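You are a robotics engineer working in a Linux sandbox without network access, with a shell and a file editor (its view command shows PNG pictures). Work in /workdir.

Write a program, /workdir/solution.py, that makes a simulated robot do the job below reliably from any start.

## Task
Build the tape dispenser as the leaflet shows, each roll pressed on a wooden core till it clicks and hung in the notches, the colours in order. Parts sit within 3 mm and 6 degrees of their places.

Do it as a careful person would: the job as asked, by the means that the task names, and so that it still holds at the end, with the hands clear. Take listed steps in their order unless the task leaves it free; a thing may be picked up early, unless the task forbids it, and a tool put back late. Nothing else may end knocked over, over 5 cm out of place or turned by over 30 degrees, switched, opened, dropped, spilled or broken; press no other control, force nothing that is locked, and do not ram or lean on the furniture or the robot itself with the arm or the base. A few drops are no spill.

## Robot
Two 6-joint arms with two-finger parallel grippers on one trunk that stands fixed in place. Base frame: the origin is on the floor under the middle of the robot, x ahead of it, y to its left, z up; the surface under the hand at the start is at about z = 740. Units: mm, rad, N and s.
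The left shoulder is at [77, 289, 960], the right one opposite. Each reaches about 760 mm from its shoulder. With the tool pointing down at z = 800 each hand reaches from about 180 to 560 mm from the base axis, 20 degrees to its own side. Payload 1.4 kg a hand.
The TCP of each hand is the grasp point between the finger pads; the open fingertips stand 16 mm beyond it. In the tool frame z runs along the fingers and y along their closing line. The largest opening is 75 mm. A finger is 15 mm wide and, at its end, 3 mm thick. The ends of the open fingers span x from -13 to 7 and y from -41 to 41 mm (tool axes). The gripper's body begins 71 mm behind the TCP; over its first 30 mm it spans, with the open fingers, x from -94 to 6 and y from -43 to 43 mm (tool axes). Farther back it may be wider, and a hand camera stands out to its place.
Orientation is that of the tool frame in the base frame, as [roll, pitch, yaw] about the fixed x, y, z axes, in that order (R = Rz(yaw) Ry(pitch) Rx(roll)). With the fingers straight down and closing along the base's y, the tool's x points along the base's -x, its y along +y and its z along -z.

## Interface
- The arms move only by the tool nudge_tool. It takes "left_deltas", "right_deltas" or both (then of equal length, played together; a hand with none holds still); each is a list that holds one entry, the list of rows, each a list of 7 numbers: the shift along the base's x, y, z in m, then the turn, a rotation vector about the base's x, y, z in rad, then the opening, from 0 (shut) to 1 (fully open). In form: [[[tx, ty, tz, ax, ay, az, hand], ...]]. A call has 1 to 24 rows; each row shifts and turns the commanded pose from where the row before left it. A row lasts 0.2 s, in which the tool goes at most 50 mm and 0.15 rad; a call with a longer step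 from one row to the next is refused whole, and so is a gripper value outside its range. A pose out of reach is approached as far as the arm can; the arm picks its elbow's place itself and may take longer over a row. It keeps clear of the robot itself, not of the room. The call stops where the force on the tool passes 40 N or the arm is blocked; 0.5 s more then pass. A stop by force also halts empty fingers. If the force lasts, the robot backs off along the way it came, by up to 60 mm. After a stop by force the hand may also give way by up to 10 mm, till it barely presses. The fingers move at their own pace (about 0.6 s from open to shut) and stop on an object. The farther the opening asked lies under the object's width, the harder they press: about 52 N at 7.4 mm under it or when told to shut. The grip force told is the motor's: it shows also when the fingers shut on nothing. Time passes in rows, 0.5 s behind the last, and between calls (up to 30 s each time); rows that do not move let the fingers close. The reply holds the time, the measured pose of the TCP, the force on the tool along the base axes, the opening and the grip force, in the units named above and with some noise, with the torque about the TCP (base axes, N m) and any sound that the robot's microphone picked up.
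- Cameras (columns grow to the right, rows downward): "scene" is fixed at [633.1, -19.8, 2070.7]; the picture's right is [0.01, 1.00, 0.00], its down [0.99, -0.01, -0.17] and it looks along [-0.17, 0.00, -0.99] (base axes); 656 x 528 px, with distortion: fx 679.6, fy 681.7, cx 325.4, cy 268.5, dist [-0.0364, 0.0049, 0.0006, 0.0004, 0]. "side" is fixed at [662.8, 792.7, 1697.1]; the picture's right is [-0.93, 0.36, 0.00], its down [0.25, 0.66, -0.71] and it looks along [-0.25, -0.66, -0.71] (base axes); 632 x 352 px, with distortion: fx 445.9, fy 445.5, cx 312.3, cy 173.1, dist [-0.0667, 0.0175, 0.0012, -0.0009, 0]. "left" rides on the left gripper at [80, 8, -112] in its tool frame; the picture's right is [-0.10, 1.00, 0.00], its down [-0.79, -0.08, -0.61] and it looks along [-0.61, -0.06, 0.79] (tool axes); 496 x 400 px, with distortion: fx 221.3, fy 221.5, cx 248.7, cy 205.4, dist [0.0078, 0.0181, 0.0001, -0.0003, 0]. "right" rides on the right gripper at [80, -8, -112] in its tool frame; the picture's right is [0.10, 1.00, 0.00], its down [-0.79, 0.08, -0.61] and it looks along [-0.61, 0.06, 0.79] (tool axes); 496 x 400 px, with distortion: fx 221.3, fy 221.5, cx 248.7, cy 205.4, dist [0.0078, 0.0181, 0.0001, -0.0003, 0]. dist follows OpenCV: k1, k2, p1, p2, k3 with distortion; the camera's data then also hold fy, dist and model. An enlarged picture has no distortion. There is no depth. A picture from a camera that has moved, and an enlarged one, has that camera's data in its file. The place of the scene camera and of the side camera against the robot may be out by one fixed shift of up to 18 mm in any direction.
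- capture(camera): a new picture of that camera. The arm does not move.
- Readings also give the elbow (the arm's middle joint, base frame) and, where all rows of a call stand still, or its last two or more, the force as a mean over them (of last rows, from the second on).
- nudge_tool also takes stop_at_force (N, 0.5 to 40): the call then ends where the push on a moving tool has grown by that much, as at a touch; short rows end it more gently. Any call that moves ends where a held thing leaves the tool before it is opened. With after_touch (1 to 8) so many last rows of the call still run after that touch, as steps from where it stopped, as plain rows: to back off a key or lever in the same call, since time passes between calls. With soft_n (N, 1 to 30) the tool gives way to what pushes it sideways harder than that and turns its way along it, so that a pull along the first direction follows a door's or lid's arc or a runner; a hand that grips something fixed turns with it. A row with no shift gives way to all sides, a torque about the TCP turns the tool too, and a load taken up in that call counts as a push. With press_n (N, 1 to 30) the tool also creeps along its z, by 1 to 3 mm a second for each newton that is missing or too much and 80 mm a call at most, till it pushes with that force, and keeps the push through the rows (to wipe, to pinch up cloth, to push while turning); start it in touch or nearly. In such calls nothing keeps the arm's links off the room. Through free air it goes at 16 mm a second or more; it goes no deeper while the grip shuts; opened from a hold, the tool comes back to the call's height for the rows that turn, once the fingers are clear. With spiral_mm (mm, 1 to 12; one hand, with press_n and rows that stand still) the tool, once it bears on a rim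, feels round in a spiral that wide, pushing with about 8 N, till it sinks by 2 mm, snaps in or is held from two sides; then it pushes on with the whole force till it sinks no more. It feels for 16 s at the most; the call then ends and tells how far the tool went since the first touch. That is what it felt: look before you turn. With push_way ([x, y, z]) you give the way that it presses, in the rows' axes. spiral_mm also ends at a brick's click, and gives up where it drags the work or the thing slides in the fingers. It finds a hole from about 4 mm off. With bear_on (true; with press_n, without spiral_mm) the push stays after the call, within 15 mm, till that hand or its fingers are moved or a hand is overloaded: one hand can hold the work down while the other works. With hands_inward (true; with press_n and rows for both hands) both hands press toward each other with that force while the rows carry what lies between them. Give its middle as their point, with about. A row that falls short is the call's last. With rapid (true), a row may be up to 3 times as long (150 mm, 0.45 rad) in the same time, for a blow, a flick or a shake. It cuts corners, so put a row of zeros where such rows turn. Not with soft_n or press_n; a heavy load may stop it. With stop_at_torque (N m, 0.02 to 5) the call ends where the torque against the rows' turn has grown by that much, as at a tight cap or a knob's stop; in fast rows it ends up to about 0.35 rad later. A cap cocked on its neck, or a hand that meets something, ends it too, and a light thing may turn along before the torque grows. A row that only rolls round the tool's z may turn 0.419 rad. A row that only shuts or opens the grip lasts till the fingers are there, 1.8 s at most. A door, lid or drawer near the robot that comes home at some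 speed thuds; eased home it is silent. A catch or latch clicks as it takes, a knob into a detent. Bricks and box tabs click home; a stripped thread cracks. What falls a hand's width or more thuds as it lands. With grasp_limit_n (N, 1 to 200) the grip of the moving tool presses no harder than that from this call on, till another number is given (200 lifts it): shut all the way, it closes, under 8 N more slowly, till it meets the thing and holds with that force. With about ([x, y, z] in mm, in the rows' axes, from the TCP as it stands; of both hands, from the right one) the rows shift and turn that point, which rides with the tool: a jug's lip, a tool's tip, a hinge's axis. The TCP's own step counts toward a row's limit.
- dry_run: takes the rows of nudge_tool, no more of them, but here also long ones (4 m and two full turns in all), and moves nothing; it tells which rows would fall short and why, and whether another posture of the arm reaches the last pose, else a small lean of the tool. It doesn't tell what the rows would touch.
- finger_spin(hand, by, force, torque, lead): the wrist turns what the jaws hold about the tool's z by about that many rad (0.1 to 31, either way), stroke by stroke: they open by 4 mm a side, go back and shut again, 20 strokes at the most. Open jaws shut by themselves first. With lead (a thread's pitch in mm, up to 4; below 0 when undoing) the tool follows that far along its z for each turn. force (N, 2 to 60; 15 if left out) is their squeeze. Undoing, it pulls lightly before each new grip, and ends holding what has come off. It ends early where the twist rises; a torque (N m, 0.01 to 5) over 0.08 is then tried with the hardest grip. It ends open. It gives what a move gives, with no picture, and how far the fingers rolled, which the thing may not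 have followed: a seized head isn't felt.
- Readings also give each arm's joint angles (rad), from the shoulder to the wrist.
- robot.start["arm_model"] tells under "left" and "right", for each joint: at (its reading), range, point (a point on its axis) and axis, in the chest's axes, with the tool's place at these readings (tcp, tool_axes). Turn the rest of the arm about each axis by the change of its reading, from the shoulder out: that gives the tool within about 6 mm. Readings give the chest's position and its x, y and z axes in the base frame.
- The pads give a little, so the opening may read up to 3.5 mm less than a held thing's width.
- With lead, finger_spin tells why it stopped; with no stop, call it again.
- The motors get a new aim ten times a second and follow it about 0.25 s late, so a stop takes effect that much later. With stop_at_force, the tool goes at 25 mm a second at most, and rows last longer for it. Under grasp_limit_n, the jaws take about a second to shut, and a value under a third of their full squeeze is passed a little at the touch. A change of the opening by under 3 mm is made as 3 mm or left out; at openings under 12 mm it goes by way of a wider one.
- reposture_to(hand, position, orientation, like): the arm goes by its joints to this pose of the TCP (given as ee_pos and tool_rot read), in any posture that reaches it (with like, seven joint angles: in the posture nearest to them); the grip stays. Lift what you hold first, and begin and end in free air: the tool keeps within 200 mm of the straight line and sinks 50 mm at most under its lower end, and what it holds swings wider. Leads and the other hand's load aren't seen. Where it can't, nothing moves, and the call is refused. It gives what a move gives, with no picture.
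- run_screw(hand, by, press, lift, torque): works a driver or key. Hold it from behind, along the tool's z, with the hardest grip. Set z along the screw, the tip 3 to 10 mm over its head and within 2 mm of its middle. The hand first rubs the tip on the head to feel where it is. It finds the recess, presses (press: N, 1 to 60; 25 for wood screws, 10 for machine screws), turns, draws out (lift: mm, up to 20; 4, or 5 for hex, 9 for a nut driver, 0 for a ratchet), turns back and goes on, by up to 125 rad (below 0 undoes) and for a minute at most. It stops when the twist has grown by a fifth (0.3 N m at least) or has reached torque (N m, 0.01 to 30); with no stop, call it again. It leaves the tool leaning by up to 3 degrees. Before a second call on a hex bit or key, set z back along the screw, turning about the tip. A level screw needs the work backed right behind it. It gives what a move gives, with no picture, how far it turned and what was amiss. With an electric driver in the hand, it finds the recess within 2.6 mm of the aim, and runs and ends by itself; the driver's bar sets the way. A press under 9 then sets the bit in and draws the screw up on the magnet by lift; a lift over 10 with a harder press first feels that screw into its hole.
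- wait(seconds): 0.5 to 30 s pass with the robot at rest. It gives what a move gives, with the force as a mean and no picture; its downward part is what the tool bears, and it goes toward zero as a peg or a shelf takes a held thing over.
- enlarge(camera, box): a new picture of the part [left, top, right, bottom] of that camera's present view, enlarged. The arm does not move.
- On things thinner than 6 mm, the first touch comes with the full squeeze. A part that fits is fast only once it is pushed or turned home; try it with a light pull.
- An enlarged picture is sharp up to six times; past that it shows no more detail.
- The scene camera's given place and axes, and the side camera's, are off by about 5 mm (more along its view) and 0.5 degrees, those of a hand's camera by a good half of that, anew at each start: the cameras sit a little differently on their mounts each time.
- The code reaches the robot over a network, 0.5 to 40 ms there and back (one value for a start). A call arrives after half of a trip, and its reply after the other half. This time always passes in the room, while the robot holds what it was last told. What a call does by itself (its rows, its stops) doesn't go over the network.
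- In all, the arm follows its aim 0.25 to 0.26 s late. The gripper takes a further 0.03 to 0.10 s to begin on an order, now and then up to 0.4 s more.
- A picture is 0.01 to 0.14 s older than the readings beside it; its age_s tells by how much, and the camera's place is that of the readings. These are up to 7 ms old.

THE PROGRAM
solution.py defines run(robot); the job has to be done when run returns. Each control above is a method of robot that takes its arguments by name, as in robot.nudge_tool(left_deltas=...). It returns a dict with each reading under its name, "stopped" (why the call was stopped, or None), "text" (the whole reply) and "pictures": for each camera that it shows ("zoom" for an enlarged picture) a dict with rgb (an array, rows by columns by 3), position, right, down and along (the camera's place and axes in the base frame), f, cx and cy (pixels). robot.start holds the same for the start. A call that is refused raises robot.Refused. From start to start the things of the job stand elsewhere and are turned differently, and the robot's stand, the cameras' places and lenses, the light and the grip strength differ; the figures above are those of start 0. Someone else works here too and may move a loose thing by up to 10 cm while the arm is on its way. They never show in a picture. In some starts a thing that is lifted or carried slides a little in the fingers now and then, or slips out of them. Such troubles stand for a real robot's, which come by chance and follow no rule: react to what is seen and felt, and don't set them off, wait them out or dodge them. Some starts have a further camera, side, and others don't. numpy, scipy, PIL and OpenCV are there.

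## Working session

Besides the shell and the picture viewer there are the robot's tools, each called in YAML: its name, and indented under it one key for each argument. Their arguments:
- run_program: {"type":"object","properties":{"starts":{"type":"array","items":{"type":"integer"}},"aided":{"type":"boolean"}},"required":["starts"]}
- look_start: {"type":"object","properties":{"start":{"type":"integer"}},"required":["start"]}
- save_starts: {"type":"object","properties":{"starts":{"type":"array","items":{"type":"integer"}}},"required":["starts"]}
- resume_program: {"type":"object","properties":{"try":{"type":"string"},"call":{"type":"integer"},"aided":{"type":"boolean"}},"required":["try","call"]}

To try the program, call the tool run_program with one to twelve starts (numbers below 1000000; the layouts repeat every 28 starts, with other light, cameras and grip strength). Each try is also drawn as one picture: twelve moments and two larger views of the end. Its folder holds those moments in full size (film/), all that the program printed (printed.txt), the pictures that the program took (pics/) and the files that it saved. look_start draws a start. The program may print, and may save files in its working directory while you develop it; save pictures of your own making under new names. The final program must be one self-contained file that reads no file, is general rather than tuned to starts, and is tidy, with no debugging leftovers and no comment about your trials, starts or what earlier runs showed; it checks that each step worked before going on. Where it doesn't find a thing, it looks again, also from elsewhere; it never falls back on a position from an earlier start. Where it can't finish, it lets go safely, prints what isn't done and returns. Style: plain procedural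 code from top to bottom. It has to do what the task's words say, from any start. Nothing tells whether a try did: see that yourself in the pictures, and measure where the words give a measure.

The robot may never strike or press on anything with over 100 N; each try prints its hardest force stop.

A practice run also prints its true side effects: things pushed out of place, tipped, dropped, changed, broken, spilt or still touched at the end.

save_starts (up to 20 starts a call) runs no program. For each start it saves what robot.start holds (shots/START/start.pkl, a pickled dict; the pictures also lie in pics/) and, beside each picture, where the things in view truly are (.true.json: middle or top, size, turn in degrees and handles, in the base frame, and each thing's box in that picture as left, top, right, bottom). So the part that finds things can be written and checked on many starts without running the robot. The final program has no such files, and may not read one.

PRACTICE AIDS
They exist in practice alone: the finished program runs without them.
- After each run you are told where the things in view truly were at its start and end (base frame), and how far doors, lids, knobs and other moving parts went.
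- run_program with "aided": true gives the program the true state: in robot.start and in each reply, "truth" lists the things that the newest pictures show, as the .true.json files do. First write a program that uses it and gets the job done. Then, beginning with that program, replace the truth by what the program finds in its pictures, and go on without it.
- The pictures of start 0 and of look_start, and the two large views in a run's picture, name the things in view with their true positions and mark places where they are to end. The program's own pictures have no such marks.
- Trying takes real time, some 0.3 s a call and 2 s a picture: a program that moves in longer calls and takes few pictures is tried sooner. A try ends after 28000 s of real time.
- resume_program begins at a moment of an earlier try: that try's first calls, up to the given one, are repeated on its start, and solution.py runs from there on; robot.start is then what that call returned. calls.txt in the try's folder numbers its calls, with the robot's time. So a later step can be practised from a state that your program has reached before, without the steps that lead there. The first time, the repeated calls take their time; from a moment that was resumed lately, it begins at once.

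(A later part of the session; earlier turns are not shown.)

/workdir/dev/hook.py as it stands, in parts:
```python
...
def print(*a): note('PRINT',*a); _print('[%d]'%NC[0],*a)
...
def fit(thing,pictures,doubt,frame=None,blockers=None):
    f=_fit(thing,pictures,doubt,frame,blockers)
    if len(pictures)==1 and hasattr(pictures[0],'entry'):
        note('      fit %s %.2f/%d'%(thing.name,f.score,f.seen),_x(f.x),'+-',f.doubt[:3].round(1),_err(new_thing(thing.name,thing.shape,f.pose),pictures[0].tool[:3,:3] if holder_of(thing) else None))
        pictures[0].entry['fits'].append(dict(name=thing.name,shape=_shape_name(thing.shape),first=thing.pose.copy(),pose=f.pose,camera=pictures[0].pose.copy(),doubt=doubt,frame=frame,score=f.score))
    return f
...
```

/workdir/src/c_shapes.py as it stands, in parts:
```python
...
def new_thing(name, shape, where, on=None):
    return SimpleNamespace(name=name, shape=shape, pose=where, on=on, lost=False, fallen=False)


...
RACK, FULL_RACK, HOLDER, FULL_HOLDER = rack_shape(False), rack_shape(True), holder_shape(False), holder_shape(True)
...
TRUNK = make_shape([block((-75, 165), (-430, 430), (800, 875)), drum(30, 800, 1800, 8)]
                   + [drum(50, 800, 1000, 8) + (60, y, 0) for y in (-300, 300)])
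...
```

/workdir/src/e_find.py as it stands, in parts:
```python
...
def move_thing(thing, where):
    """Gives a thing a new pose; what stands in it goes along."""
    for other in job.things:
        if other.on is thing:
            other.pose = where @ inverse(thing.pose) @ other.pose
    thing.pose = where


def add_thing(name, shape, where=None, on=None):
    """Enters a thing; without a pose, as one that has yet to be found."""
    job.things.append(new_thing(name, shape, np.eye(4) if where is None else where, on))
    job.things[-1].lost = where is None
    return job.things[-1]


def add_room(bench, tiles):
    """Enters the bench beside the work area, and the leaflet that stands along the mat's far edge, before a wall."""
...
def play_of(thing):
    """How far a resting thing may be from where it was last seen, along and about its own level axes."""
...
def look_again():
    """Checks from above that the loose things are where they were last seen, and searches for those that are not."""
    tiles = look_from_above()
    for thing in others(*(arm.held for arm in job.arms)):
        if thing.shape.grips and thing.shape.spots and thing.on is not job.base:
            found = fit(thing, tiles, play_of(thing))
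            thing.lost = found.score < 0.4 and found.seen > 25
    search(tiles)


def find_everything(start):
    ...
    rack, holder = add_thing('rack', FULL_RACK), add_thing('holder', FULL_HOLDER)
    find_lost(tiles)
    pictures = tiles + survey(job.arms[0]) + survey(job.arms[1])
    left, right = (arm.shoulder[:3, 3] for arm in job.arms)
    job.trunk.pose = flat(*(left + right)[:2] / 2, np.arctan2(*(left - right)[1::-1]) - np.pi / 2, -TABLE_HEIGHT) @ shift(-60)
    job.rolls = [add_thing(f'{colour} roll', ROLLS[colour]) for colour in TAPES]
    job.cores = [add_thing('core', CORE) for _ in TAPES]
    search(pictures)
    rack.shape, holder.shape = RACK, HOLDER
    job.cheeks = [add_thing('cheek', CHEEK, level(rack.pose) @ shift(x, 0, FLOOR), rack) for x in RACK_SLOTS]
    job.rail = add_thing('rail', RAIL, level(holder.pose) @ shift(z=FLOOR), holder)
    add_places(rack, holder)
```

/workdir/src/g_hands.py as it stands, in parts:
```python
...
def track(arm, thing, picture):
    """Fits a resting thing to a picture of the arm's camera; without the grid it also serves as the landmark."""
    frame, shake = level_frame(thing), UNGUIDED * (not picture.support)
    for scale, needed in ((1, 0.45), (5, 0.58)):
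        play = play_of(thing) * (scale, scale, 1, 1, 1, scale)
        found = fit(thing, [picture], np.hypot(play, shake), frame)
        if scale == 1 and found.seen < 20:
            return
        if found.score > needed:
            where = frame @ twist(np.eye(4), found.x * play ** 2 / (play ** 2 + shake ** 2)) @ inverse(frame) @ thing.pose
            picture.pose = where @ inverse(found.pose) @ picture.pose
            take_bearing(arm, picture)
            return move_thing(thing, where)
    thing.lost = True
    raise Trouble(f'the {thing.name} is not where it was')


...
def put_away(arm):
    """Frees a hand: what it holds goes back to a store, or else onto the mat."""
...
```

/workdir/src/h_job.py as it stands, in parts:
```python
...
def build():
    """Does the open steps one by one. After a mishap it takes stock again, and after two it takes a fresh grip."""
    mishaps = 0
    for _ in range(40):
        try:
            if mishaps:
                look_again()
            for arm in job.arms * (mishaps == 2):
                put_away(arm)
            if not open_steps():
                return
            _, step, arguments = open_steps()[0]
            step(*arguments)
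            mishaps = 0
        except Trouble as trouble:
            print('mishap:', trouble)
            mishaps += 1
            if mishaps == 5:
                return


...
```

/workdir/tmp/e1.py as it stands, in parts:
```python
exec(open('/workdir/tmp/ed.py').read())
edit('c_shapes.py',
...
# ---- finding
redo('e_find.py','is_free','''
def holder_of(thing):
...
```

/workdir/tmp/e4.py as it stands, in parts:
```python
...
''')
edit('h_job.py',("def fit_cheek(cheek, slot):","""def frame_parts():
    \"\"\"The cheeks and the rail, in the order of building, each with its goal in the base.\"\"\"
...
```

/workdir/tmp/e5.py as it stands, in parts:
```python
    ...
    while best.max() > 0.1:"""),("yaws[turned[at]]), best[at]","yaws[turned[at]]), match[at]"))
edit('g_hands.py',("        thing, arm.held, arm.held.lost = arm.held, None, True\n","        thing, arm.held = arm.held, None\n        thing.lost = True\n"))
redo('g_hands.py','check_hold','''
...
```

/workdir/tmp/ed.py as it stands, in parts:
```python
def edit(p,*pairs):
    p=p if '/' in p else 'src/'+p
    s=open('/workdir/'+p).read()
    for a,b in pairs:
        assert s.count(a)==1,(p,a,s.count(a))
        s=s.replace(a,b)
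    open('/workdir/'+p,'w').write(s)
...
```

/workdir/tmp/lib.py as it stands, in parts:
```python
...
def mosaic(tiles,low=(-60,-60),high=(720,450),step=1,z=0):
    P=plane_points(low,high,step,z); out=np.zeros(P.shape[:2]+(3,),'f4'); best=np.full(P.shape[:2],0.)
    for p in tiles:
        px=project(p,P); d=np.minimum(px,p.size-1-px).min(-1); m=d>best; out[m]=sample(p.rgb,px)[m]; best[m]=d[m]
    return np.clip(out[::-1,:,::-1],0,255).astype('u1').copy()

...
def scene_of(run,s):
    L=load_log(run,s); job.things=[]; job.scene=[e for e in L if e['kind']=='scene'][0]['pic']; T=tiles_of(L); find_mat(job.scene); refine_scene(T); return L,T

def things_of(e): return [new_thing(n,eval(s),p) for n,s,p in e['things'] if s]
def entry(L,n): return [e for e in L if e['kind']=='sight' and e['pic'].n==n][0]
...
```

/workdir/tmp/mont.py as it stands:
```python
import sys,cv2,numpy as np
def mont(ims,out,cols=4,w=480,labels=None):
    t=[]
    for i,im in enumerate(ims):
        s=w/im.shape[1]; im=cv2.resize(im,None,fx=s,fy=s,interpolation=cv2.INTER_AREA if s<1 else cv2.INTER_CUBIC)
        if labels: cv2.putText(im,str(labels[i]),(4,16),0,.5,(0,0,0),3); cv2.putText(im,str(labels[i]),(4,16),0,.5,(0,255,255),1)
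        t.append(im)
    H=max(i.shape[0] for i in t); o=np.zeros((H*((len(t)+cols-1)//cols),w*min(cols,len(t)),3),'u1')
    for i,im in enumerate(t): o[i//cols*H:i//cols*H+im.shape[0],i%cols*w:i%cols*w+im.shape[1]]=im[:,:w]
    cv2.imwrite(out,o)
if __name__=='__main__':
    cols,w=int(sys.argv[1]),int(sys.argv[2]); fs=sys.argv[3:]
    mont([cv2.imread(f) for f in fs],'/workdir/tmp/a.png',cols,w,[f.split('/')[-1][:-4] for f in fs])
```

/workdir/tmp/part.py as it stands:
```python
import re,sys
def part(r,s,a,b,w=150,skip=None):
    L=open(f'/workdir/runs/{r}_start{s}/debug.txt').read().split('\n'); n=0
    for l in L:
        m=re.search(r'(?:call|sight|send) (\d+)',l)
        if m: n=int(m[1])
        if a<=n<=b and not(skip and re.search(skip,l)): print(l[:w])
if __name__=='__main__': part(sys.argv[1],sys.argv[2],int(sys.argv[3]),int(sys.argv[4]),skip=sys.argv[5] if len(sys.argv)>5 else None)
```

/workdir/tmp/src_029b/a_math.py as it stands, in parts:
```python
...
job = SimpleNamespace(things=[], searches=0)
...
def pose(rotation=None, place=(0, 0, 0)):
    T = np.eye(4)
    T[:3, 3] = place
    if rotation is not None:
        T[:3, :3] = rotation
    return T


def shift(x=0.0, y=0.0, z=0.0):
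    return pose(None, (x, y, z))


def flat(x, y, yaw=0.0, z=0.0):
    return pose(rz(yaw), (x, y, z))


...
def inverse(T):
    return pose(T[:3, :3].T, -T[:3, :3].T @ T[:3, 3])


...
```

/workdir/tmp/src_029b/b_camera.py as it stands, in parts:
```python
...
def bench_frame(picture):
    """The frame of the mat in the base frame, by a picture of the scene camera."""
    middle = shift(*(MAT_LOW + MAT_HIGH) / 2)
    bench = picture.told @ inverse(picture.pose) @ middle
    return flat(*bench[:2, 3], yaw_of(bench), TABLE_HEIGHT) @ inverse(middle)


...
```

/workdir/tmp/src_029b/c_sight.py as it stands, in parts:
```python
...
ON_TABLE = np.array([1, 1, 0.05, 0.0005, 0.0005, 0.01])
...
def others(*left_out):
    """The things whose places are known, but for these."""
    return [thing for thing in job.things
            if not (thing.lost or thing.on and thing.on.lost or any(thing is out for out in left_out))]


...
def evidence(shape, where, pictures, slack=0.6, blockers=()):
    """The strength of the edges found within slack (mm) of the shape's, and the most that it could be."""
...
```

View /workdir/tmp/a.png

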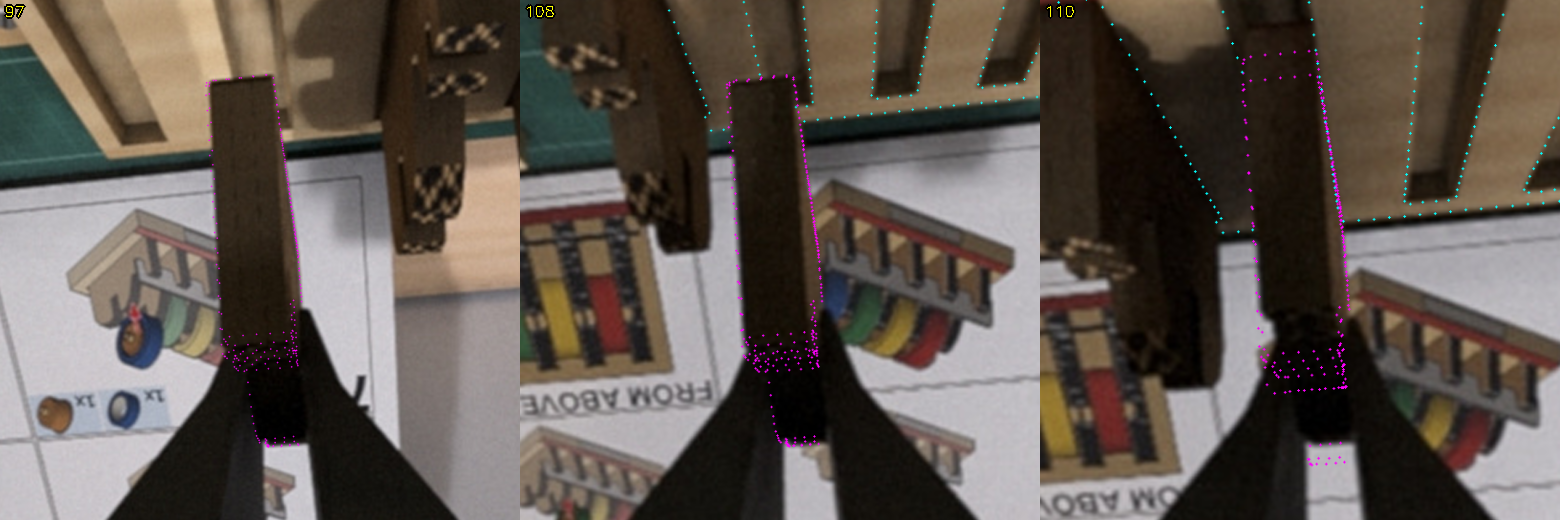

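```bash
cd /workdir; cat >> tmp/lib.py <<'E'
def later_tiles(L,k):
    "k-th set of scene tiles (0 = first), posed; call scene_of first"
    T=[e['pic'] for e in L if e['kind']=='scene' and e['cam']=='scene'][1+6*k:7+6*k]
    for t in T: t.pose=job.scene.pose@inverse(job.scene.told)@t.told
    return T
E
python - <<'E'
exec(open('/workdir/tmp/lib.py').read())
L,T0=scene_of('030',199); T=later_tiles(L,1)
e=entry(L,492); job.things=things_of(e); job.arms=[]
for t in job.things:
    if t.name=='core':
        for TT in (T0,T):
            f=fit(t,TT,play_of(new_thing('core',SimpleNamespace(grips=[1],turns=[1,2]),t.pose))); print(t.pose[:3,3],f.score,f.seen,f.x)
a=mosaic(T0,(400,60),(720,450),0.6,15); b=mosaic(T,(400,60),(720,450),0.6,15)
cv2.imwrite('tmp/a.png',np.hstack([a,b]))
E
grep -n "^search\|^look_again\|PRINT\|registered" runs/030_start199/debug.txt | head -20
```

```text
[532.96 143.19   6.99] 0.16845925470715772 317.73864216422584 [-0.03  0.17  0.    0.    0.    0.  ]
[532.96 143.19   6.99] 0.8021187358309555 333.8765241975422 [ 0.02 -0.   -0.    0.   -0.    0.  ]
[570.81 338.84  -0.18] 0.37945601008399843 54.1974247206662 [-0.13  0.24  0.   -0.   -0.    0.  ]
[570.81 338.84  -0.18] 0.3855302832265502 54.906258452881524 [-0.07  0.3   0.   -0.   -0.    0.  ]
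18:search   (call 52, t 127, real 159)
19:registered [0.61 0.71]
647:PRINT mishap: the core is not where it was
648:look_again   (call 481, t 818, real 1143)
649:search   (call 488, t 824, real 1153)
661:PRINT mishap: not found: core
662:look_again   (call 523, t 958, real 1366)
663:search   (call 531, t 967, real 1379)
673:PRINT mishap: not found: core
674:look_again   (call 560, t 1079, real 1539)
675:search   (call 568, t 1086, real 1549)
685:PRINT mishap: not found: core
686:look_again   (call 596, t 1192, real 1699)
687:search   (call 604, t 1210, real 1715)
695:PRINT mishap: not found: core
709:PRINT not done: pressing the green roll onto a core, hanging the green roll, pressing the blue roll onto a core, hanging the blue roll
```

View /workdir/tmp/a.png

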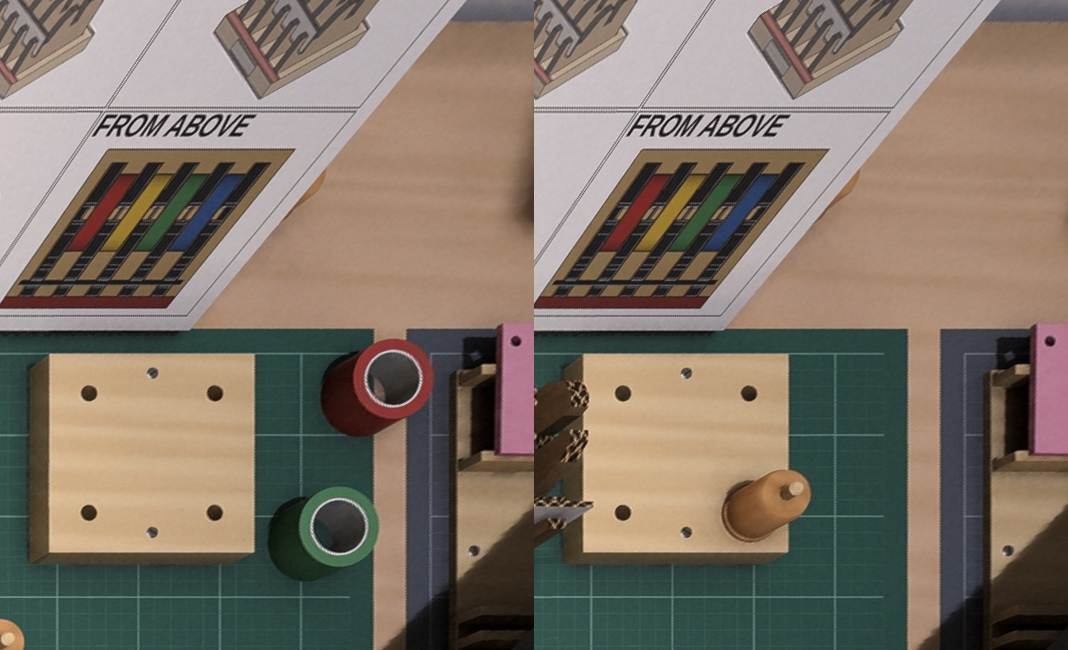

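```bash
cd /workdir; python tmp/part.py 030 200 84 100 | head -30; echo ....; python tmp/part.py 030 202 636 660; echo ....; python tmp/part.py 030 198 52 66
```

```text
    sight 89 left n=681 jump [-0.1 0.3 0.7 | 0.1 0.0 -0.0] tcp [173.2 178.3  96.5] w 23.8
      fit cheek 0.30/281 [-1.4 0.5 0.0 | -0.0 -0.2 -0.2] +- [0.5 0.6 0.2] ERR [-9.73  0.82  0.03] tilt 0/0.2
      fit cheek 0.73/241 [8.7 -0.8 0.0 | 0.0 -0.1 -0.2] +- [0.3 0.5 0.2] ERR [ 0.48 -0.49  0.01] tilt 0/0.1
PRINT mishap: the cheek has moved
look_again   (call 89, t 268, real 631)
search   (call 97, t 276, real 641)
fit_part cheek  (call 97, t 276, real 641)
place_base   (call 97, t 276, real 641)
  pick cheek left  (call 97, t 276, real 642)
....
    sight 637 left n=187 jump [-0.7 0.9 0.8 | 0.1 -0.0 0.1] tcp [355.7 165.5 104.1] w 15.9
      fit blue roll 0.49/80 [-0.7 0.0 -0.3 | -0.0 -0.1 0.0] +- [0.8 0.1 1.4] ERR [-1.1  -0.06 -0.48] tilt 91/89.7
      fit blue roll 0.50/78 [-2.9 -0.0 -2.8 | 0.0 -2.6 -0.0] +- [3.4 0.1 3.4] ERR [-4.42 -0.09 -2.98] tilt 91/89.7
      hold [-0.0 -0.0 0.1 | -0.0 -0.2 -0.0] ERR [-0.39 -0.08 -0.19] tilt 91/89.7 
      fit base 0.70/76 [0.1 -0.1 0.0 | 0.0 -0.0 0.0] +- [0.4 0.9 0.1] ERR [ 0.12  0.33 -0.18] tilt 0/0.1
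    sight 640 left n=189 jump [0.2 0.1 0.3 | 0.0 -0.1 0.0] tcp [356.1 164.5 104.7] w 15.9
      fit blue roll 0.50/80 [-0.6 0.0 -0.3 | -0.0 -0.1 0.0] +- [0.8 0.1 1.4] ERR [-0.76  0.47 -0.15] tilt 91/89.9
      fit blue roll 0.52/78 [-2.9 -0.0 -2.7 | 0.0 -2.6 -0.0] +- [3.3 0.1 3.4] ERR [-4.08  0.44 -2.61] tilt 91/89.9
      hold [-0.0 0.0 0.1 | -0.0 -0.2 -0.0] ERR [-0.07  0.45  0.11] tilt 91/89.9 
      fit base 0.72/81 [-0.0 -0.1 0.0 | 0.0 -0.0 0.0] +- [0.4 0.9 0.1] ERR [ 0.11  0.23 -0.18] tilt 0/0.1
   -> [0.5 0.6 29.2 | 0.1 -0.2 -0.2]
  bear_down left 0  (call 640, t 1094, real 1277)
   -> [-0.3 -0.6 1.9 | -0.1 -0.0 -0.1] F [-0. -0.  2.]
  let_go left base  (call 641, t 1099, real 1284)
  confirm left blue roll  (call 643, t 1102, real 1286)
    sight 644 left n=135 jump [-0.5 -0.3 -0.8 | -0.1 0.1 -0.0] tcp [353.3 163.1 123.6] w 28.1
      fit base 0.35/24 [0.2 0.2 0.0 | 0.0 0.0 0.2] +- [0.5 1.3 0.1] ERR [ 0.26  0.43 -0.18] tilt 0/0.1
      fit base 0.51/27 [4.5 21.5 0.0 | 0.0 -0.0 -6.0] +- [0.6 1.6 0.1] ERR [ 4.51 21.76 -0.18] tilt 0/0.1
PRINT mishap: the base is not where it was
look_again   (call 644, t 1102, real 1287)
search   (call 652, t 1111, real 1296)
leave   (call 652, t 1111, real 1299)
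final base 0.90/793 red r 0.67/284 yello 0.74/189 green 0.73/184 blue  0.79/100 cheek 0.78/716 cheek 0.61/590 cheek 0.50/472 cheek 0.48/416 cheek 0.53
PRINT the dispenser is built
END call 658 t 1111 real 1307 cpu 146

....
    sight 53 right n=791 jump [-0.3 -0.2 0.1 | -0.1 0.1 -0.0] tcp [594.4 171.8 166.2] w 74.9
search   (call 53, t 131, real 142)
registered [0.52 1.  ]
 -> None
fit_part cheek  (call 53, t 131, real 467)
place_base   (call 53, t 131, real 467)
put_down base  (call 53, t 131, real 550)
  pick base right  (call 53, t 131, real 551)
    sight 56 right n=1617 jump [0.6 -0.5 0.6 | -0.1 0.0 0.1] tcp [290.8 133.7  79. ] w 54.0
      fit base 0.36/806 [-4.6 -0.1 -0.0 | 0.0 -0.0 -0.3] +- [0.1 0.4 0.1] ERR [-50.05 -11.05  -0.  ] tilt 0/0.0
      fit base 0.48/802 [24.1 -9.9 -0.0 | 0.0 0.0 0.1] +- [0.1 0.5 0.1] ERR [-30.47  12.14  -0.03] tilt 0/0.1
PRINT mishap: the base is not where it was
look_again   (call 56, t 167, real 570)
search   (call 64, t 177, real 582)
fit_part cheek  (call 64, t 177, real 587)
place_base   (call 64, t 177, real 587)
put_down base  (call 64, t 177, real 612)
  pick base right  (call 64, t 177, real 612)
```

```bash
cd /workdir; cat > tmp/t_x.py <<'E'
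import re,glob,collections,numpy as np
R=collections.defaultdict(list)
for f in sorted(glob.glob('runs/0[23][890]_*/debug.txt')):
    L=open(f).read().split('\n')
    for i,l in enumerate(L):
        m=re.match(r'\s+fit ([a-z ]+) ([\d.]+)/(\d+) .*\+- \[[^\]]*\] (?:ERR \[([^\]]*)\])?',l)
        if m and not any('hold' in x for x in L[i+1:i+3] if 'sight' not in L[i+1]) :
            e=np.array(m[4].split(),float) if m[4] else np.zeros(3)
            if np.linalg.norm(e)<3: R[m[1].split()[-1]].append((float(m[2]),int(m[3])))
for k,v in R.items():
    v=np.array(v); print(k,len(v))
    for a,b in((0,30),(30,45),(45,70),(70,120),(120,300),(300,2000)):
        s=v[(v[:,1]>=a)&(v[:,1]<b),0]
        if len(s): print('   ',a,b,len(s),np.sort(s)[:5],np.median(s))
E
python tmp/t_x.py; cat tmp/t_find2.py | head -50
```

```text
cheek 532
    120 300 450 [0.59 0.6  0.61 0.62 0.62] 0.7
    300 2000 82 [0.58 0.58 0.6  0.6  0.64] 0.71
base 1753
    0 30 1 [0.35] 0.35
    30 45 2 [0.52 0.58] 0.55
    45 70 7 [0.49 0.58 0.62 0.68 0.68] 0.68
    70 120 40 [0.49 0.57 0.58 0.59 0.6 ] 0.69
    120 300 512 [0.52 0.64 0.65 0.67 0.68] 0.79
    300 2000 1191 [0.73 0.73 0.73 0.73 0.73] 0.83
rail 99
    70 120 5 [0.73 0.75 0.76 0.78 0.79] 0.76
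    120 300 94 [0.72 0.76 0.76 0.76 0.77] 0.82
jig 858
    70 120 2 [0.75 0.84] 0.7949999999999999
    120 300 837 [0.65 0.65 0.67 0.67 0.67] 0.86
    300 2000 19 [0.85 0.85 0.87 0.87 0.87] 0.89
roll 807
    0 30 8 [0. 0. 0. 0. 0.] 0.0
    45 70 94 [0.57 0.57 0.61 0.62 0.63] 0.71
    70 120 473 [0.55 0.55 0.56 0.6  0.6 ] 0.72
    120 300 232 [0.74 0.75 0.75 0.76 0.77] 0.84
core 337
    0 30 15 [0. 0. 0. 0. 0.] 0.39
    30 45 9 [0.52 0.52 0.58 0.59 0.6 ] 0.6
    45 70 29 [0.51 0.53 0.54 0.56 0.57] 0.62
    70 120 28 [0.53 0.54 0.55 0.62 0.64] 0.76
    120 300 256 [0.58 0.59 0.61 0.61 0.62] 0.75
exec(open('/workdir/tmp/lib.py').read())
_fr=fit_resting; FR=[]
def fit_resting(*a): f=_fr(*a); FR.append((a[0],f)); return f
for a in sys.argv[1:]:
    run,s=a.split(':'); s=int(s)
    t0=time.time(); L,T=scene_of(run,s); bench=bench_frame(job.scene); job.trunk=add_thing('trunk',TRUNK,np.eye(4)); add_room(bench,T); FR.clear()
    n=len(job.things); job.jig=add_thing('jig',JIG); add_thing('base',BASE); add_thing('rack',FULL_RACK); add_thing('holder',FULL_HOLDER); find_lost(T); first=[t.name for t in job.things if t.lost]
    P=T+[e['pic'] for e in L if e['kind']=='sight' and e['pic'].support and e.get('bench') is None][:16]
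    t1=time.time(); [add_thing(c,ROLLS[c]) for c in TAPES]; [add_thing('core',CORE) for _ in range(4)]; D=find_lost(P)
    I=inverse(bench_truth(s)); TR=[(t['name'],apply(I,t['centre']),t) for t in truths(s)]+[('jig',np.array([494.7,180,6]),{'tilt':0}),('rack',np.array([110,180,29.5]),{'tilt':0}),('holder',np.array([125,70,14]),{'tilt':0})]
    o=[]
    for t in others()[n:]:
        c=apply(t.pose,t.shape.middle); k=[x for x in TR if t.name in x[0] and('base' in x[0])==(t.name=='base')]
        if k:
            x=min(k,key=lambda x:np.linalg.norm(x[1]-c)); e=np.linalg.norm(x[1]-c)
            if e>2: o.append('%s %.1f'%(t.name,e))
    acc=[f for sh,f in FR if any(t.pose is f.pose for t in job.things)]; rej=[f for sh,f in FR if not any(t.pose is f.pose for t in job.things) and is_free(sh,f.pose)]
    print(s,'%.0f+%.0fs'%(t1-t0,time.time()-t1),o,'min acc %.2f/%.2f'%(min(f.score for f in acc),min(f.merit for f in acc)),'rej',[('%.2f/%.2f'%(f.score,f.merit)) for f in sorted(rej,key=lambda f:-f.merit)[:1]],first,'MISSING',[t.name for t in job.things if t.lost],[d.mean(0)[:2].round() for d in D],flush=True)
```

```bash
cd /workdir; cat > tmp/t_x.py <<'E'
exec(open('/workdir/tmp/lib.py').read())
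job.arms=[]
for s in (200,198,201,197,169,199,202,194):
    L,T=scene_of('030',s); bench=bench_frame(job.scene); job.trunk=add_thing('trunk',TRUNK,np.eye(4)); add_room(bench,T)
    P=[e['pic'] for e in L if e['kind']=='sight' and e['pic'].support and e.get('bench') is None][:16]
    e=[e for e in L if e['kind']=='sight' and e.get('bench') is not None][0]; rack=[t for t in things_of(e) if t.name=='rack'][0]; rack.shape=FULL_RACK
    o=[]
    for name,pics in (('T',T),('P',P),('all',T+P)):
        for dx in (-9,0,9):
            f=fit(new_thing('',FULL_RACK,flat(110+dx,180)),pics,ON_TABLE*(2,2,1,1,1,1)); o.append('%s %.1f:%.2f/%d'%(name,f.pose[0,3],f.score,f.seen))
    print(s,rack.pose[:2,3],o)
E
python tmp/t_x.py
```

```text
200 [100.81 180.44] ['T 101.3:0.61/1439', 'T 109.2:0.67/1481', 'T 118.8:0.47/1516', 'P 98.9:0.52/1065', 'P 109.8:0.64/1115', 'P 118.7:0.60/1141', 'all 101.4:0.58/2511', 'all 109.7:0.63/2590', 'all 119.4:0.52/2666']
198 [109.47 179.99] ['T 109.2:0.69/1787', 'T 109.5:0.67/1790', 'T 120.6:0.40/1823', 'P 99.9:0.50/1274', 'P 109.8:0.63/1298', 'P 120.0:0.60/1315', 'all 101.6:0.50/3026', 'all 109.7:0.65/3088', 'all 120.2:0.49/3139']
201 [109.6  180.15] ['T 101.2:0.53/1724', 'T 109.6:0.73/1754', 'T 119.3:0.44/1808', 'P 98.2:0.53/1486', 'P 110.0:0.65/1560', 'P 120.1:0.59/1633', 'all 101.2:0.53/3233', 'all 109.7:0.69/3315', 'all 119.7:0.51/3445']
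197 [109.32 180.36] ['T 101.3:0.53/1797', 'T 109.3:0.78/1836', 'T 117.8:0.52/1879', 'P 98.1:0.52/1220', 'P 109.9:0.64/1282', 'P 120.1:0.59/1310', 'all 101.2:0.52/3031', 'all 109.6:0.72/3114', 'all 120.0:0.53/3198']
169 [109.67 180.21] ['T 99.8:0.52/1502', 'T 109.7:0.77/1516', 'T 119.6:0.51/1519', 'P 98.3:0.51/1253', 'P 109.9:0.64/1280', 'P 110.3:0.64/1283', 'all 99.2:0.54/2759', 'all 109.8:0.71/2796', 'all 119.8:0.53/2840']
199 [109.69 180.27] ['T 104.4:0.56/1776', 'T 109.7:0.73/1799', 'T 121.2:0.47/1866', 'P 97.7:0.53/944', 'P 109.7:0.67/972', 'P 120.4:0.56/1031', 'all 98.4:0.53/2694', 'all 109.7:0.71/2775', 'all 120.7:0.51/2897']
202 [109.55 180.2 ] ['T 100.3:0.53/1722', 'T 109.6:0.68/1745', 'T 116.4:0.69/1768', 'P 100.0:0.51/1206', 'P 109.8:0.66/1279', 'P 120.1:0.54/1328', 'all 100.2:0.52/2928', 'all 109.7:0.68/3025', 'all 116.8:0.61/3071']
194 [109.66 180.22] ['T 101.4:0.53/1687', 'T 109.7:0.78/1736', 'T 119.4:0.51/1787', 'P 100.2:0.53/1098', 'P 109.9:0.66/1143', 'P 120.1:0.62/1195', 'all 100.6:0.56/2783', 'all 109.7:0.73/2882', 'all 119.8:0.55/2985']
```

```bash
cd /workdir; python - <<'E'
exec(open('/workdir/tmp/ed.py').read())
edit('g_hands.py',("""        if scale == 1 and found.seen < 20:
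            return
        if found.score > needed:""","""        if found.score > max(needed, 0.6 * (found.seen > 450)):"""),
("""            return move_thing(thing, where)
""","""            return move_thing(thing, where)
        if scale == 1 and found.seen < 50:
            return
"""),
('''"""Fits a resting thing to a picture of the arm's camera; without the grid it also serves as the landmark."""''',
 '''"""Fits a resting thing, unless it is hidden, to a hand's picture; without the grid it also serves as the landmark."""'''))
edit('e_find.py',("thing.lost = found.score < 0.4 and found.seen > 25","thing.lost = found.score < 0.45 and found.seen > 0.6 * evidence(thing.shape, thing.pose, tiles)[1] + 30"),
("""    rack.shape, holder.shape = RACK, HOLDER
""","""    rack.pose = max((fit(new_thing('', FULL_RACK, rack.pose @ shift(one_cheek)), pictures, ON_TABLE * 2, blockers=others(rack))
                     for one_cheek in (-9, 0, 9)), key=lambda found: found.score).pose
    rack.shape, holder.shape = RACK, HOLDER
"""))
edit('h_job.py',("""            if mishaps:
                look_again()
            for arm in job.arms * (mishaps == 2):
                put_away(arm)
""","""            for arm in job.arms * (mishaps in (2, 4)):
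                put_away(arm)
            if mishaps:
                look_again()
"""),("if mishaps == 5:","if mishaps == 6:"))
E
cat > tmp/stat.py <<'E'
import re,glob,sys,collections,numpy as np
for r in sys.argv[1:]:
  for f in sorted(glob.glob(f'/workdir/runs/{r}_*/debug.txt')):
    L=open(f).read().split('\n'); step=''; o=[]; n=0; cur=None
    for i,l in enumerate(L):
        m=re.match(r'(fit_part|stand_core|hang_roll|press_roll) (\w+)',l)
        if m:
            if n>1: o.append(f'{step}x{n}')
            step=m[2] if m[1]=='fit_part' else m[1][:5]; n=0
        if l.startswith('  pick') and step=='stand' and 'roll' in l:
            if n>1: o.append(f'{step}x{n}')
            step='press'; n=0
        if l.startswith('  line_up'): n+=1
        if l.startswith('inspect'): o.append('I')
        if 'SUSPECT' in l: o.append('s')
        if 'blocked' in l: o.append('B')
        if 'thud' in l: o.append('THUD')
        if 'left the tool' in l: o.append('DROP')
        if l.startswith('  hand_over') and step!='hang_': o.append('H'+step)
    if n>1: o.append(f'{step}x{n}')
    print(f.split('/')[-2],' '.join(o))
E
python tmp/stat.py 030; grep -h -A7 "^inspect" runs/030_*/debug.txt | grep "fit \(cheek\|core\|rail\|.* roll\)" | cut -c7-140 | head -50
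```

```text
030_start169 I cheekx2 s I I s cheekx6
030_start180 I standx3
030_start192 I cheekx2
030_start194 
030_start195 s I I cheekx2
030_start196 s I cheekx2 s
030_start197 I cheekx3 I I cheekx6
030_start198 
030_start199 I cheekx2 I cheekx2
030_start200 s
030_start201 I cheekx2 I cheekx2 I standx2
030_start202 I cheekx2 I cheekx2 I standx2 I standx2
fit cheek 0.75/290 [-2.2 0.0 -0.1 | -0.0 -0.7 -0.0] +- [0.2 0.6 0.3] ERR [0.58 0.19 1.15] tilt 1/1.3
fit cheek 0.74/290 [-2.3 -0.1 -0.3 | -0.0 -0.8 -0.0] +- [0.2 0.6 0.2] ERR [0.54 0.19 0.96] tilt 1/1.4
fit cheek 0.77/252 [-2.1 0.4 0.8 | -0.0 -0.7 0.0] +- [0.2 0.6 0.2] ERR [ 0.66  0.13 -0.43] tilt 1/0.9
fit cheek 0.77/252 [-2.1 0.3 0.7 | -0.0 -0.7 0.0] +- [0.2 0.6 0.2] ERR [ 0.66  0.12 -0.45] tilt 1/1.0
fit cheek 0.87/179 [-2.7 0.4 -0.1 | -0.0 -0.6 -0.0] +- [0.1 0.7 0.2] ERR [0.77 0.26 0.39] tilt 0/1.0
fit cheek 0.87/179 [-2.7 0.4 -0.1 | -0.0 -0.7 -0.0] +- [0.1 0.7 0.2] ERR [0.77 0.24 0.35] tilt 0/1.0
fit core 0.66/46 [-1.7 -0.1 -0.9 | -0.0 -0.1 0.0] +- [0.3 0.8 0.5] ERR [-0.17 -0.16  1.  ] tilt 1/0.3
fit core 0.66/46 [-1.7 -0.0 -1.0 | -0.0 -0.3 0.0] +- [0.5 0.8 0.5] ERR [-0.22 -0.08  0.89] tilt 1/0.4
fit cheek 0.81/291 [-1.5 0.3 -1.4 | 0.0 0.2 0.0] +- [0.2 0.6 0.2] ERR [0.57 0.46 0.49] tilt 0/0.4
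fit cheek 0.81/291 [-1.6 0.1 -1.5 | 0.0 0.3 0.0] +- [0.2 0.6 0.2] ERR [0.6  0.47 0.32] tilt 0/0.5
fit cheek 0.72/203 [-0.2 0.0 0.3 | -0.0 -0.8 -0.0] +- [0.2 0.7 0.2] ERR [0.11 0.53 1.44] tilt 0/0.6
fit cheek 0.72/202 [-0.2 0.0 0.2 | -0.0 -0.9 -0.0] +- [0.2 0.7 0.2] ERR [0.03 0.55 1.41] tilt 0/0.7
fit cheek 0.69/277 [-0.9 0.2 -0.9 | -0.0 0.0 -0.0] +- [0.2 0.6 0.3] ERR [-0.29  0.55  0.23] tilt 0/0.2
fit cheek 0.69/277 [-0.9 0.2 -0.9 | -0.0 -0.0 -0.0] +- [0.2 0.6 0.3] ERR [-0.28  0.54  0.21] tilt 0/0.2
fit cheek 0.72/233 [-1.7 0.3 -1.2 | 0.0 0.9 0.0] +- [0.3 0.6 0.2] ERR [0.33 0.06 0.21] tilt 1/0.7
fit cheek 0.72/234 [-1.9 0.1 -1.2 | -0.0 1.2 0.0] +- [0.3 0.6 0.2] ERR [0.42 0.02 0.05] tilt 1/0.9
fit cheek 0.68/283 [-2.4 0.6 0.8 | -0.0 -0.7 0.0] +- [0.2 0.6 0.2] ERR [ 1.26  0.45 -0.57] tilt 1/1.2
fit cheek 0.69/284 [-2.4 0.5 0.8 | -0.0 -0.8 0.0] +- [0.2 0.6 0.2] ERR [ 1.27  0.45 -0.68] tilt 1/1.3
fit cheek 0.77/287 [-1.9 0.5 0.0 | 0.0 0.0 0.0] +- [0.2 0.6 0.2] ERR [-0.26  0.06 -0.12] tilt 0/0.1
fit cheek 0.77/288 [-2.0 0.4 0.0 | 0.0 0.0 0.0] +- [0.2 0.6 0.2] ERR [-0.2   0.07 -0.24] tilt 0/0.1
fit cheek 0.82/200 [-2.4 0.0 -0.2 | 0.0 -0.1 0.0] +- [0.1 0.6 0.2] ERR [-0.27  0.02  1.41] tilt 0/0.4
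fit cheek 0.82/200 [-2.4 -0.1 -0.2 | 0.0 -0.1 -0.0] +- [0.1 0.6 0.2] ERR [-0.24  0.02  1.35] tilt 0/0.4
fit cheek 0.85/224 [-2.2 0.1 1.1 | 0.0 -0.2 -0.0] +- [0.2 0.6 0.1] ERR [ 0.02 -0.06  0.22] tilt 0/0.5
fit cheek 0.84/231 [-2.3 -0.1 1.1 | 0.0 -0.2 -0.0] +- [0.2 0.6 0.1] ERR [ 0.08 -0.08  0.11] tilt 0/0.5
fit cheek 0.89/231 [-2.6 0.3 1.2 | 0.0 0.2 0.0] +- [0.2 0.6 0.2] ERR [-0.18  0.95  0.44] tilt 1/0.3
fit cheek 0.89/231 [-2.6 0.2 1.1 | 0.0 0.3 0.0] +- [0.3 0.6 0.2] ERR [-0.13  0.95  0.33] tilt 1/0.3
fit cheek 0.71/249 [-2.0 -0.2 0.1 | -0.0 -0.4 -0.0] +- [0.4 0.6 0.2] ERR [ 0.96 -0.26  0.42] tilt 0/0.3
fit cheek 0.71/249 [-2.1 -0.4 0.1 | -0.0 -0.4 -0.0] +- [0.4 0.6 0.2] ERR [ 1.08 -0.28  0.22] tilt 0/0.3
fit cheek 0.70/295 [-1.7 0.2 -0.3 | -0.0 -0.7 -0.0] +- [0.3 0.6 0.1] ERR [ 0.05 -0.04  0.06] tilt 1/1.0
fit cheek 0.70/295 [-1.7 0.1 -0.4 | -0.0 -0.8 -0.0] +- [0.3 0.6 0.2] ERR [ 0.09 -0.03 -0.07] tilt 1/1.1
fit core 0.66/52 [-0.5 -0.1 -2.8 | -0.0 0.0 0.0] +- [0.4 0.8 0.4] ERR [ 0.34 -0.19  0.32] tilt 2/0.1
fit core 0.66/52 [-0.8 0.0 -3.3 | 0.0 1.5 0.0] +- [0.5 0.8 0.4] ERR [ 0.1  -0.23 -0.16] tilt 2/1.6
fit cheek 0.88/205 [-1.8 -0.2 0.4 | 0.0 -1.1 0.0] +- [0.1 0.6 0.2] ERR [-0.21  0.26  0.36] tilt 1/1.3
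fit cheek 0.88/205 [-1.8 -0.1 0.5 | 0.0 -1.2 0.0] +- [0.1 0.7 0.2] ERR [-0.28  0.25  0.43] tilt 1/1.4
fit cheek 0.84/155 [-1.5 0.2 -0.7 | -0.0 -0.3 -0.0] +- [0.2 0.7 0.2] ERR [0.55 1.06 0.47] tilt 0/0.4
fit cheek 0.84/155 [-1.5 0.2 -0.7 | -0.0 -0.3 -0.0] +- [0.2 0.7 0.3] ERR [0.52 1.05 0.48] tilt 0/0.4
fit core 0.71/45 [-0.8 -0.2 -1.2 | -0.0 -0.2 0.0] +- [0.4 0.7 0.5] ERR [ 0.09  0.09 -0.15] tilt 1/0.5
fit core 0.71/43 [-0.6 -0.1 -1.3 | -0.0 -1.1 0.0] +- [0.6 0.8 0.5] ERR [ 0.12  0.05 -0.25] tilt 1/1.3
fit core 0.69/45 [-1.5 -0.2 -0.7 | -0.0 0.1 0.0] +- [0.5 0.7 0.5] ERR [ 0.48 -0.71  0.  ] tilt 4/0.2
fit core 0.69/45 [-2.4 -0.1 -0.9 | 0.0 2.9 0.0] +- [0.7 0.8 0.5] ERR [ 0.6  -0.44 -0.28] tilt 4/3.1
```

```bash
cd /workdir; grep -h -A14 "^inspect" runs/030_*/debug.txt | grep -v "fit \(base\|jig\)" | awk '/^inspect/{n=0} /sight/{n++; if(n==2) print substr($0,5,80)} /hold/{print substr($0,5,100)}' | head -24; grep -n "^fit_part\|line_up\|bear_down\|   ->\|inspect" runs/030_start169/debug.txt | sed -n 1,75p | cut -c1-110 | grep -v "line_up\|bear_down"
```

```text
sight 125 left n=158 jump [0.3 1.3 2.2 | 0.4 0.0 -0.0] tcp [314.2 170.6 103.2] w
  hold [1.0 0.0 1.2 | 0.0 0.2 0.0] ERR [ 0.72 -0.05  0.33] tilt 1/1.0 
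sight 175 left n=84 jump [-0.6 1.1 2.2 | 0.3 0.1 0.1] tcp [283.6 170.9  99.8] w 
  hold [-0.2 0.0 0.2 | -0.0 -0.3 -0.0] ERR [ 1.12 -0.19 -0.13] tilt 0/0.3 
sight 215 left n=101 jump [-0.4 1.3 2.7 | 0.3 0.1 0.1] tcp [282.7 176.   99.6] w
  hold [0.2 0.0 0.3 | -0.0 -0.7 -0.0] ERR [ 1.75 -0.45 -0.08] tilt 1/0.7 SUSPECT
sight 465 right n=1996 jump [-1.2 1.2 2.0 | 0.3 0.1 0.1] tcp [532.9 139.4  85.7]
  hold [0.1 -0.0 -0.2 | 0.0 0.0 0.0] ERR [ 1.14 -0.34  0.31] tilt 0/0.5 
sight 84 left n=420 jump [-0.6 1.6 2.2 | 0.4 0.0 0.1] tcp [376.  192.2  98.3] w 
  hold [0.3 0.0 -0.2 | -0.0 0.7 0.0] ERR [ 0.5  -0.31  0.52] tilt 0/0.4 
sight 97 left n=842 jump [0.4 0.5 0.6 | 0.2 0.1 0.0] tcp [362.1 180.7  96.8] w 9
  hold [-1.2 0.0 0.0 | -0.0 -0.7 0.0] ERR [-0.04 -0.1   1.4 ] tilt 0/0.3 
sight 160 left n=768 jump [0.7 1.4 1.4 | 0.3 -0.1 -0.1] tcp [305.3 174.1  98.8] 
  hold [-0.2 0.0 0.1 | 0.0 0.0 0.0] ERR [ 0.26 -0.29  1.23] tilt 0/0.4 
sight 140 left n=781 jump [-0.6 1.3 2.2 | 0.3 0.0 0.1] tcp [334.5 166.4  99.8] w
  hold [-0.6 0.0 0.5 | 0.0 0.3 0.0] ERR [1.22 0.09 1.11] tilt 1/0.7 
sight 165 left n=99 jump [-1.1 1.1 2.4 | 0.3 0.1 0.1] tcp [287.2 174.8 102. ] w 
  hold [1.8 0.0 1.7 | -0.0 -0.3 0.0] ERR [1.02 0.05 0.54] tilt 0/0.2 
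sight 231 left n=110 jump [-1.0 1.2 2.5 | 0.4 0.1 0.1] tcp [257.6 174.1  98.7] w
  hold [-0.3 0.0 1.3 | -0.0 -0.4 0.0] ERR [ 1.1  -0.43 -0.57] tilt 1/0.5 
sight 292 left n=108 jump [0.9 1.2 2.2 | 0.3 -0.0 -0.1] tcp [260.  177.6 100.8] 
  hold [-0.4 0.0 1.8 | -0.0 -0.2 -0.0] ERR [ 1.35 -0.32  0.04] tilt 0/0.0 
sight 172 left n=266 jump [-0.2 1.1 2.1 | 0.3 0.0 0.0] tcp [292.  150.1 100.1] w
  hold [-0.7 0.0 1.6 | -0.0 -0.3 0.0] ERR [ 1.43 -0.05 -0.29] tilt 1/0.8 
21:fit_part cheek  (call 53, t 135, real 422)
33:   -> tilt 44 w 9.2 in-hand [0.2 -0.2 -0.6 | 0.0 -0.1 -0.0]
51:   -> [-0.0 0.5 10.0 | 0.2 -0.0 -0.0]
53:   -> [1.8 -0.2 -1.3 | 0.1 -0.0 -0.2] F [-0. -2.  6.]
60:fit_part cheek  (call 79, t 207, real 478)
71:   -> tilt 49 w 9.2 in-hand [-0.7 0.0 0.8 | 0.0 0.3 0.0]
88:   -> [0.2 0.6 12.2 | -0.1 0.0 -0.1]
90:   -> [0.1 0.0 -1.4 | -0.1 -0.1 -0.1] F [-2.  1.  6.]
96:fit_part cheek  (call 100, t 234, real 505)
106:   -> tilt 49 w 9.2 in-hand [1.2 -0.1 0.3 | 0.0 0.5 -0.0]
123:   -> [0.1 0.4 12.3 | -0.1 0.1 -0.1]
125:   -> [0.3 0.8 4.3 | 0.5 -0.0 -0.1] F [-2.  2.  8.]
132:inspect left base  (call 120, t 259, real 538)
150:   -> [-0.2 -0.2 13.0 | 0.0 0.1 -0.1]
152:   -> [-0.4 0.4 -0.6 | 0.0 0.1 -0.0] F [-3.  3.  5.]
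158:fit_part cheek  (call 138, t 291, real 571)
168:   -> tilt 55 w 9.2 in-hand [-0.9 -0.1 -0.5 | 0.0 0.1 -0.0]
190:   -> [0.2 0.4 10.4 | 0.2 -0.1 0.1]
192:   -> [0.2 2.6 5.7 | 0.8 -0.1 0.1] F [-4.  4.  6.]
199:inspect left base  (call 170, t 332, real 610)
216:   -> [-0.1 -0.8 9.3 | -0.4 -0.0 0.1]
218:   -> [-0.0 2.6 4.2 | 0.9 -0.1 0.2] F [-4.  4.  7.]
240:   -> [0.3 0.5 10.7 | 0.1 -0.1 0.0]
242:   -> [0.1 0.8 4.2 | 0.5 -0.1 0.1] F [-2.  2.  6.]
259:   -> [-0.5 0.7 11.9 | 0.1 -0.1 -0.0]
261:   -> [0.4 4.4 6.8 | 1.5 0.0 0.1] F [-1.  2.  6.]
268:inspect left base  (call 208, t 387, real 672)
285:   -> [0.2 0.5 12.3 | 0.2 -0.1 -0.2]
287:   -> [0.9 4.2 5.5 | 1.4 -0.1 -0.2] F [-2.  3.  5.]
304:   -> [0.5 -0.3 9.3 | -0.1 0.1 0.0]
306:   -> [1.2 0.2 -2.0 | 0.4 -0.1 -0.3] F [-1. -0.  6.]
312:fit_part cheek  (call 235, t 430, real 715)
326:   -> tilt 55 w 9.2 in-hand [2.9 -0.2 0.8 | 0.0 0.2 -0.0]
344:   -> [-0.5 -0.5 10.5 | 0.0 -0.0 0.0]
346:   -> [0.3 0.3 -0.2 | 0.2 -0.1 -0.0] F [0. 1. 5.]
352:fit_part rail  (call 266, t 470, real 744)
363:   -> tilt 29 w 2.2 in-hand [-0.1 -0.1 -0.5 | 0.0 -0.0 -0.0]
380:   -> [0.1 -0.4 19.3 | -0.1 -0.1 0.0]
382:   -> [-0.3 0.1 0.3 | -0.0 0.0 -0.0] F [-2. -1.  7.]
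399:   -> tilt 0 w 46.6 in-hand [-0.2 0.0 -0.2 | -0.0 -0.1 -0.0]
418:   -> [-0.6 -0.6 18.6 | -0.2 0.0 0.3]
421:   -> [-0.1 -0.1 -0.9 | -0.1 0.0 0.1] F [1. 1. 3.]
446:   -> w 16.0 in-hand [-0.3 0.0 0.6 | -0.0 -0.1 0.0]
474:   -> [0.1 0.2 26.3 | 0.2 -0.1 0.1]
476:   -> [0.8 -0.8 -0.0 | 0.0 -0.2 0.1] F [-1.  0.  1.]
495:   -> tilt 0 w 46.6 in-hand [-0.4 -0.0 0.2 | 0.0 0.4 -0.0]
```

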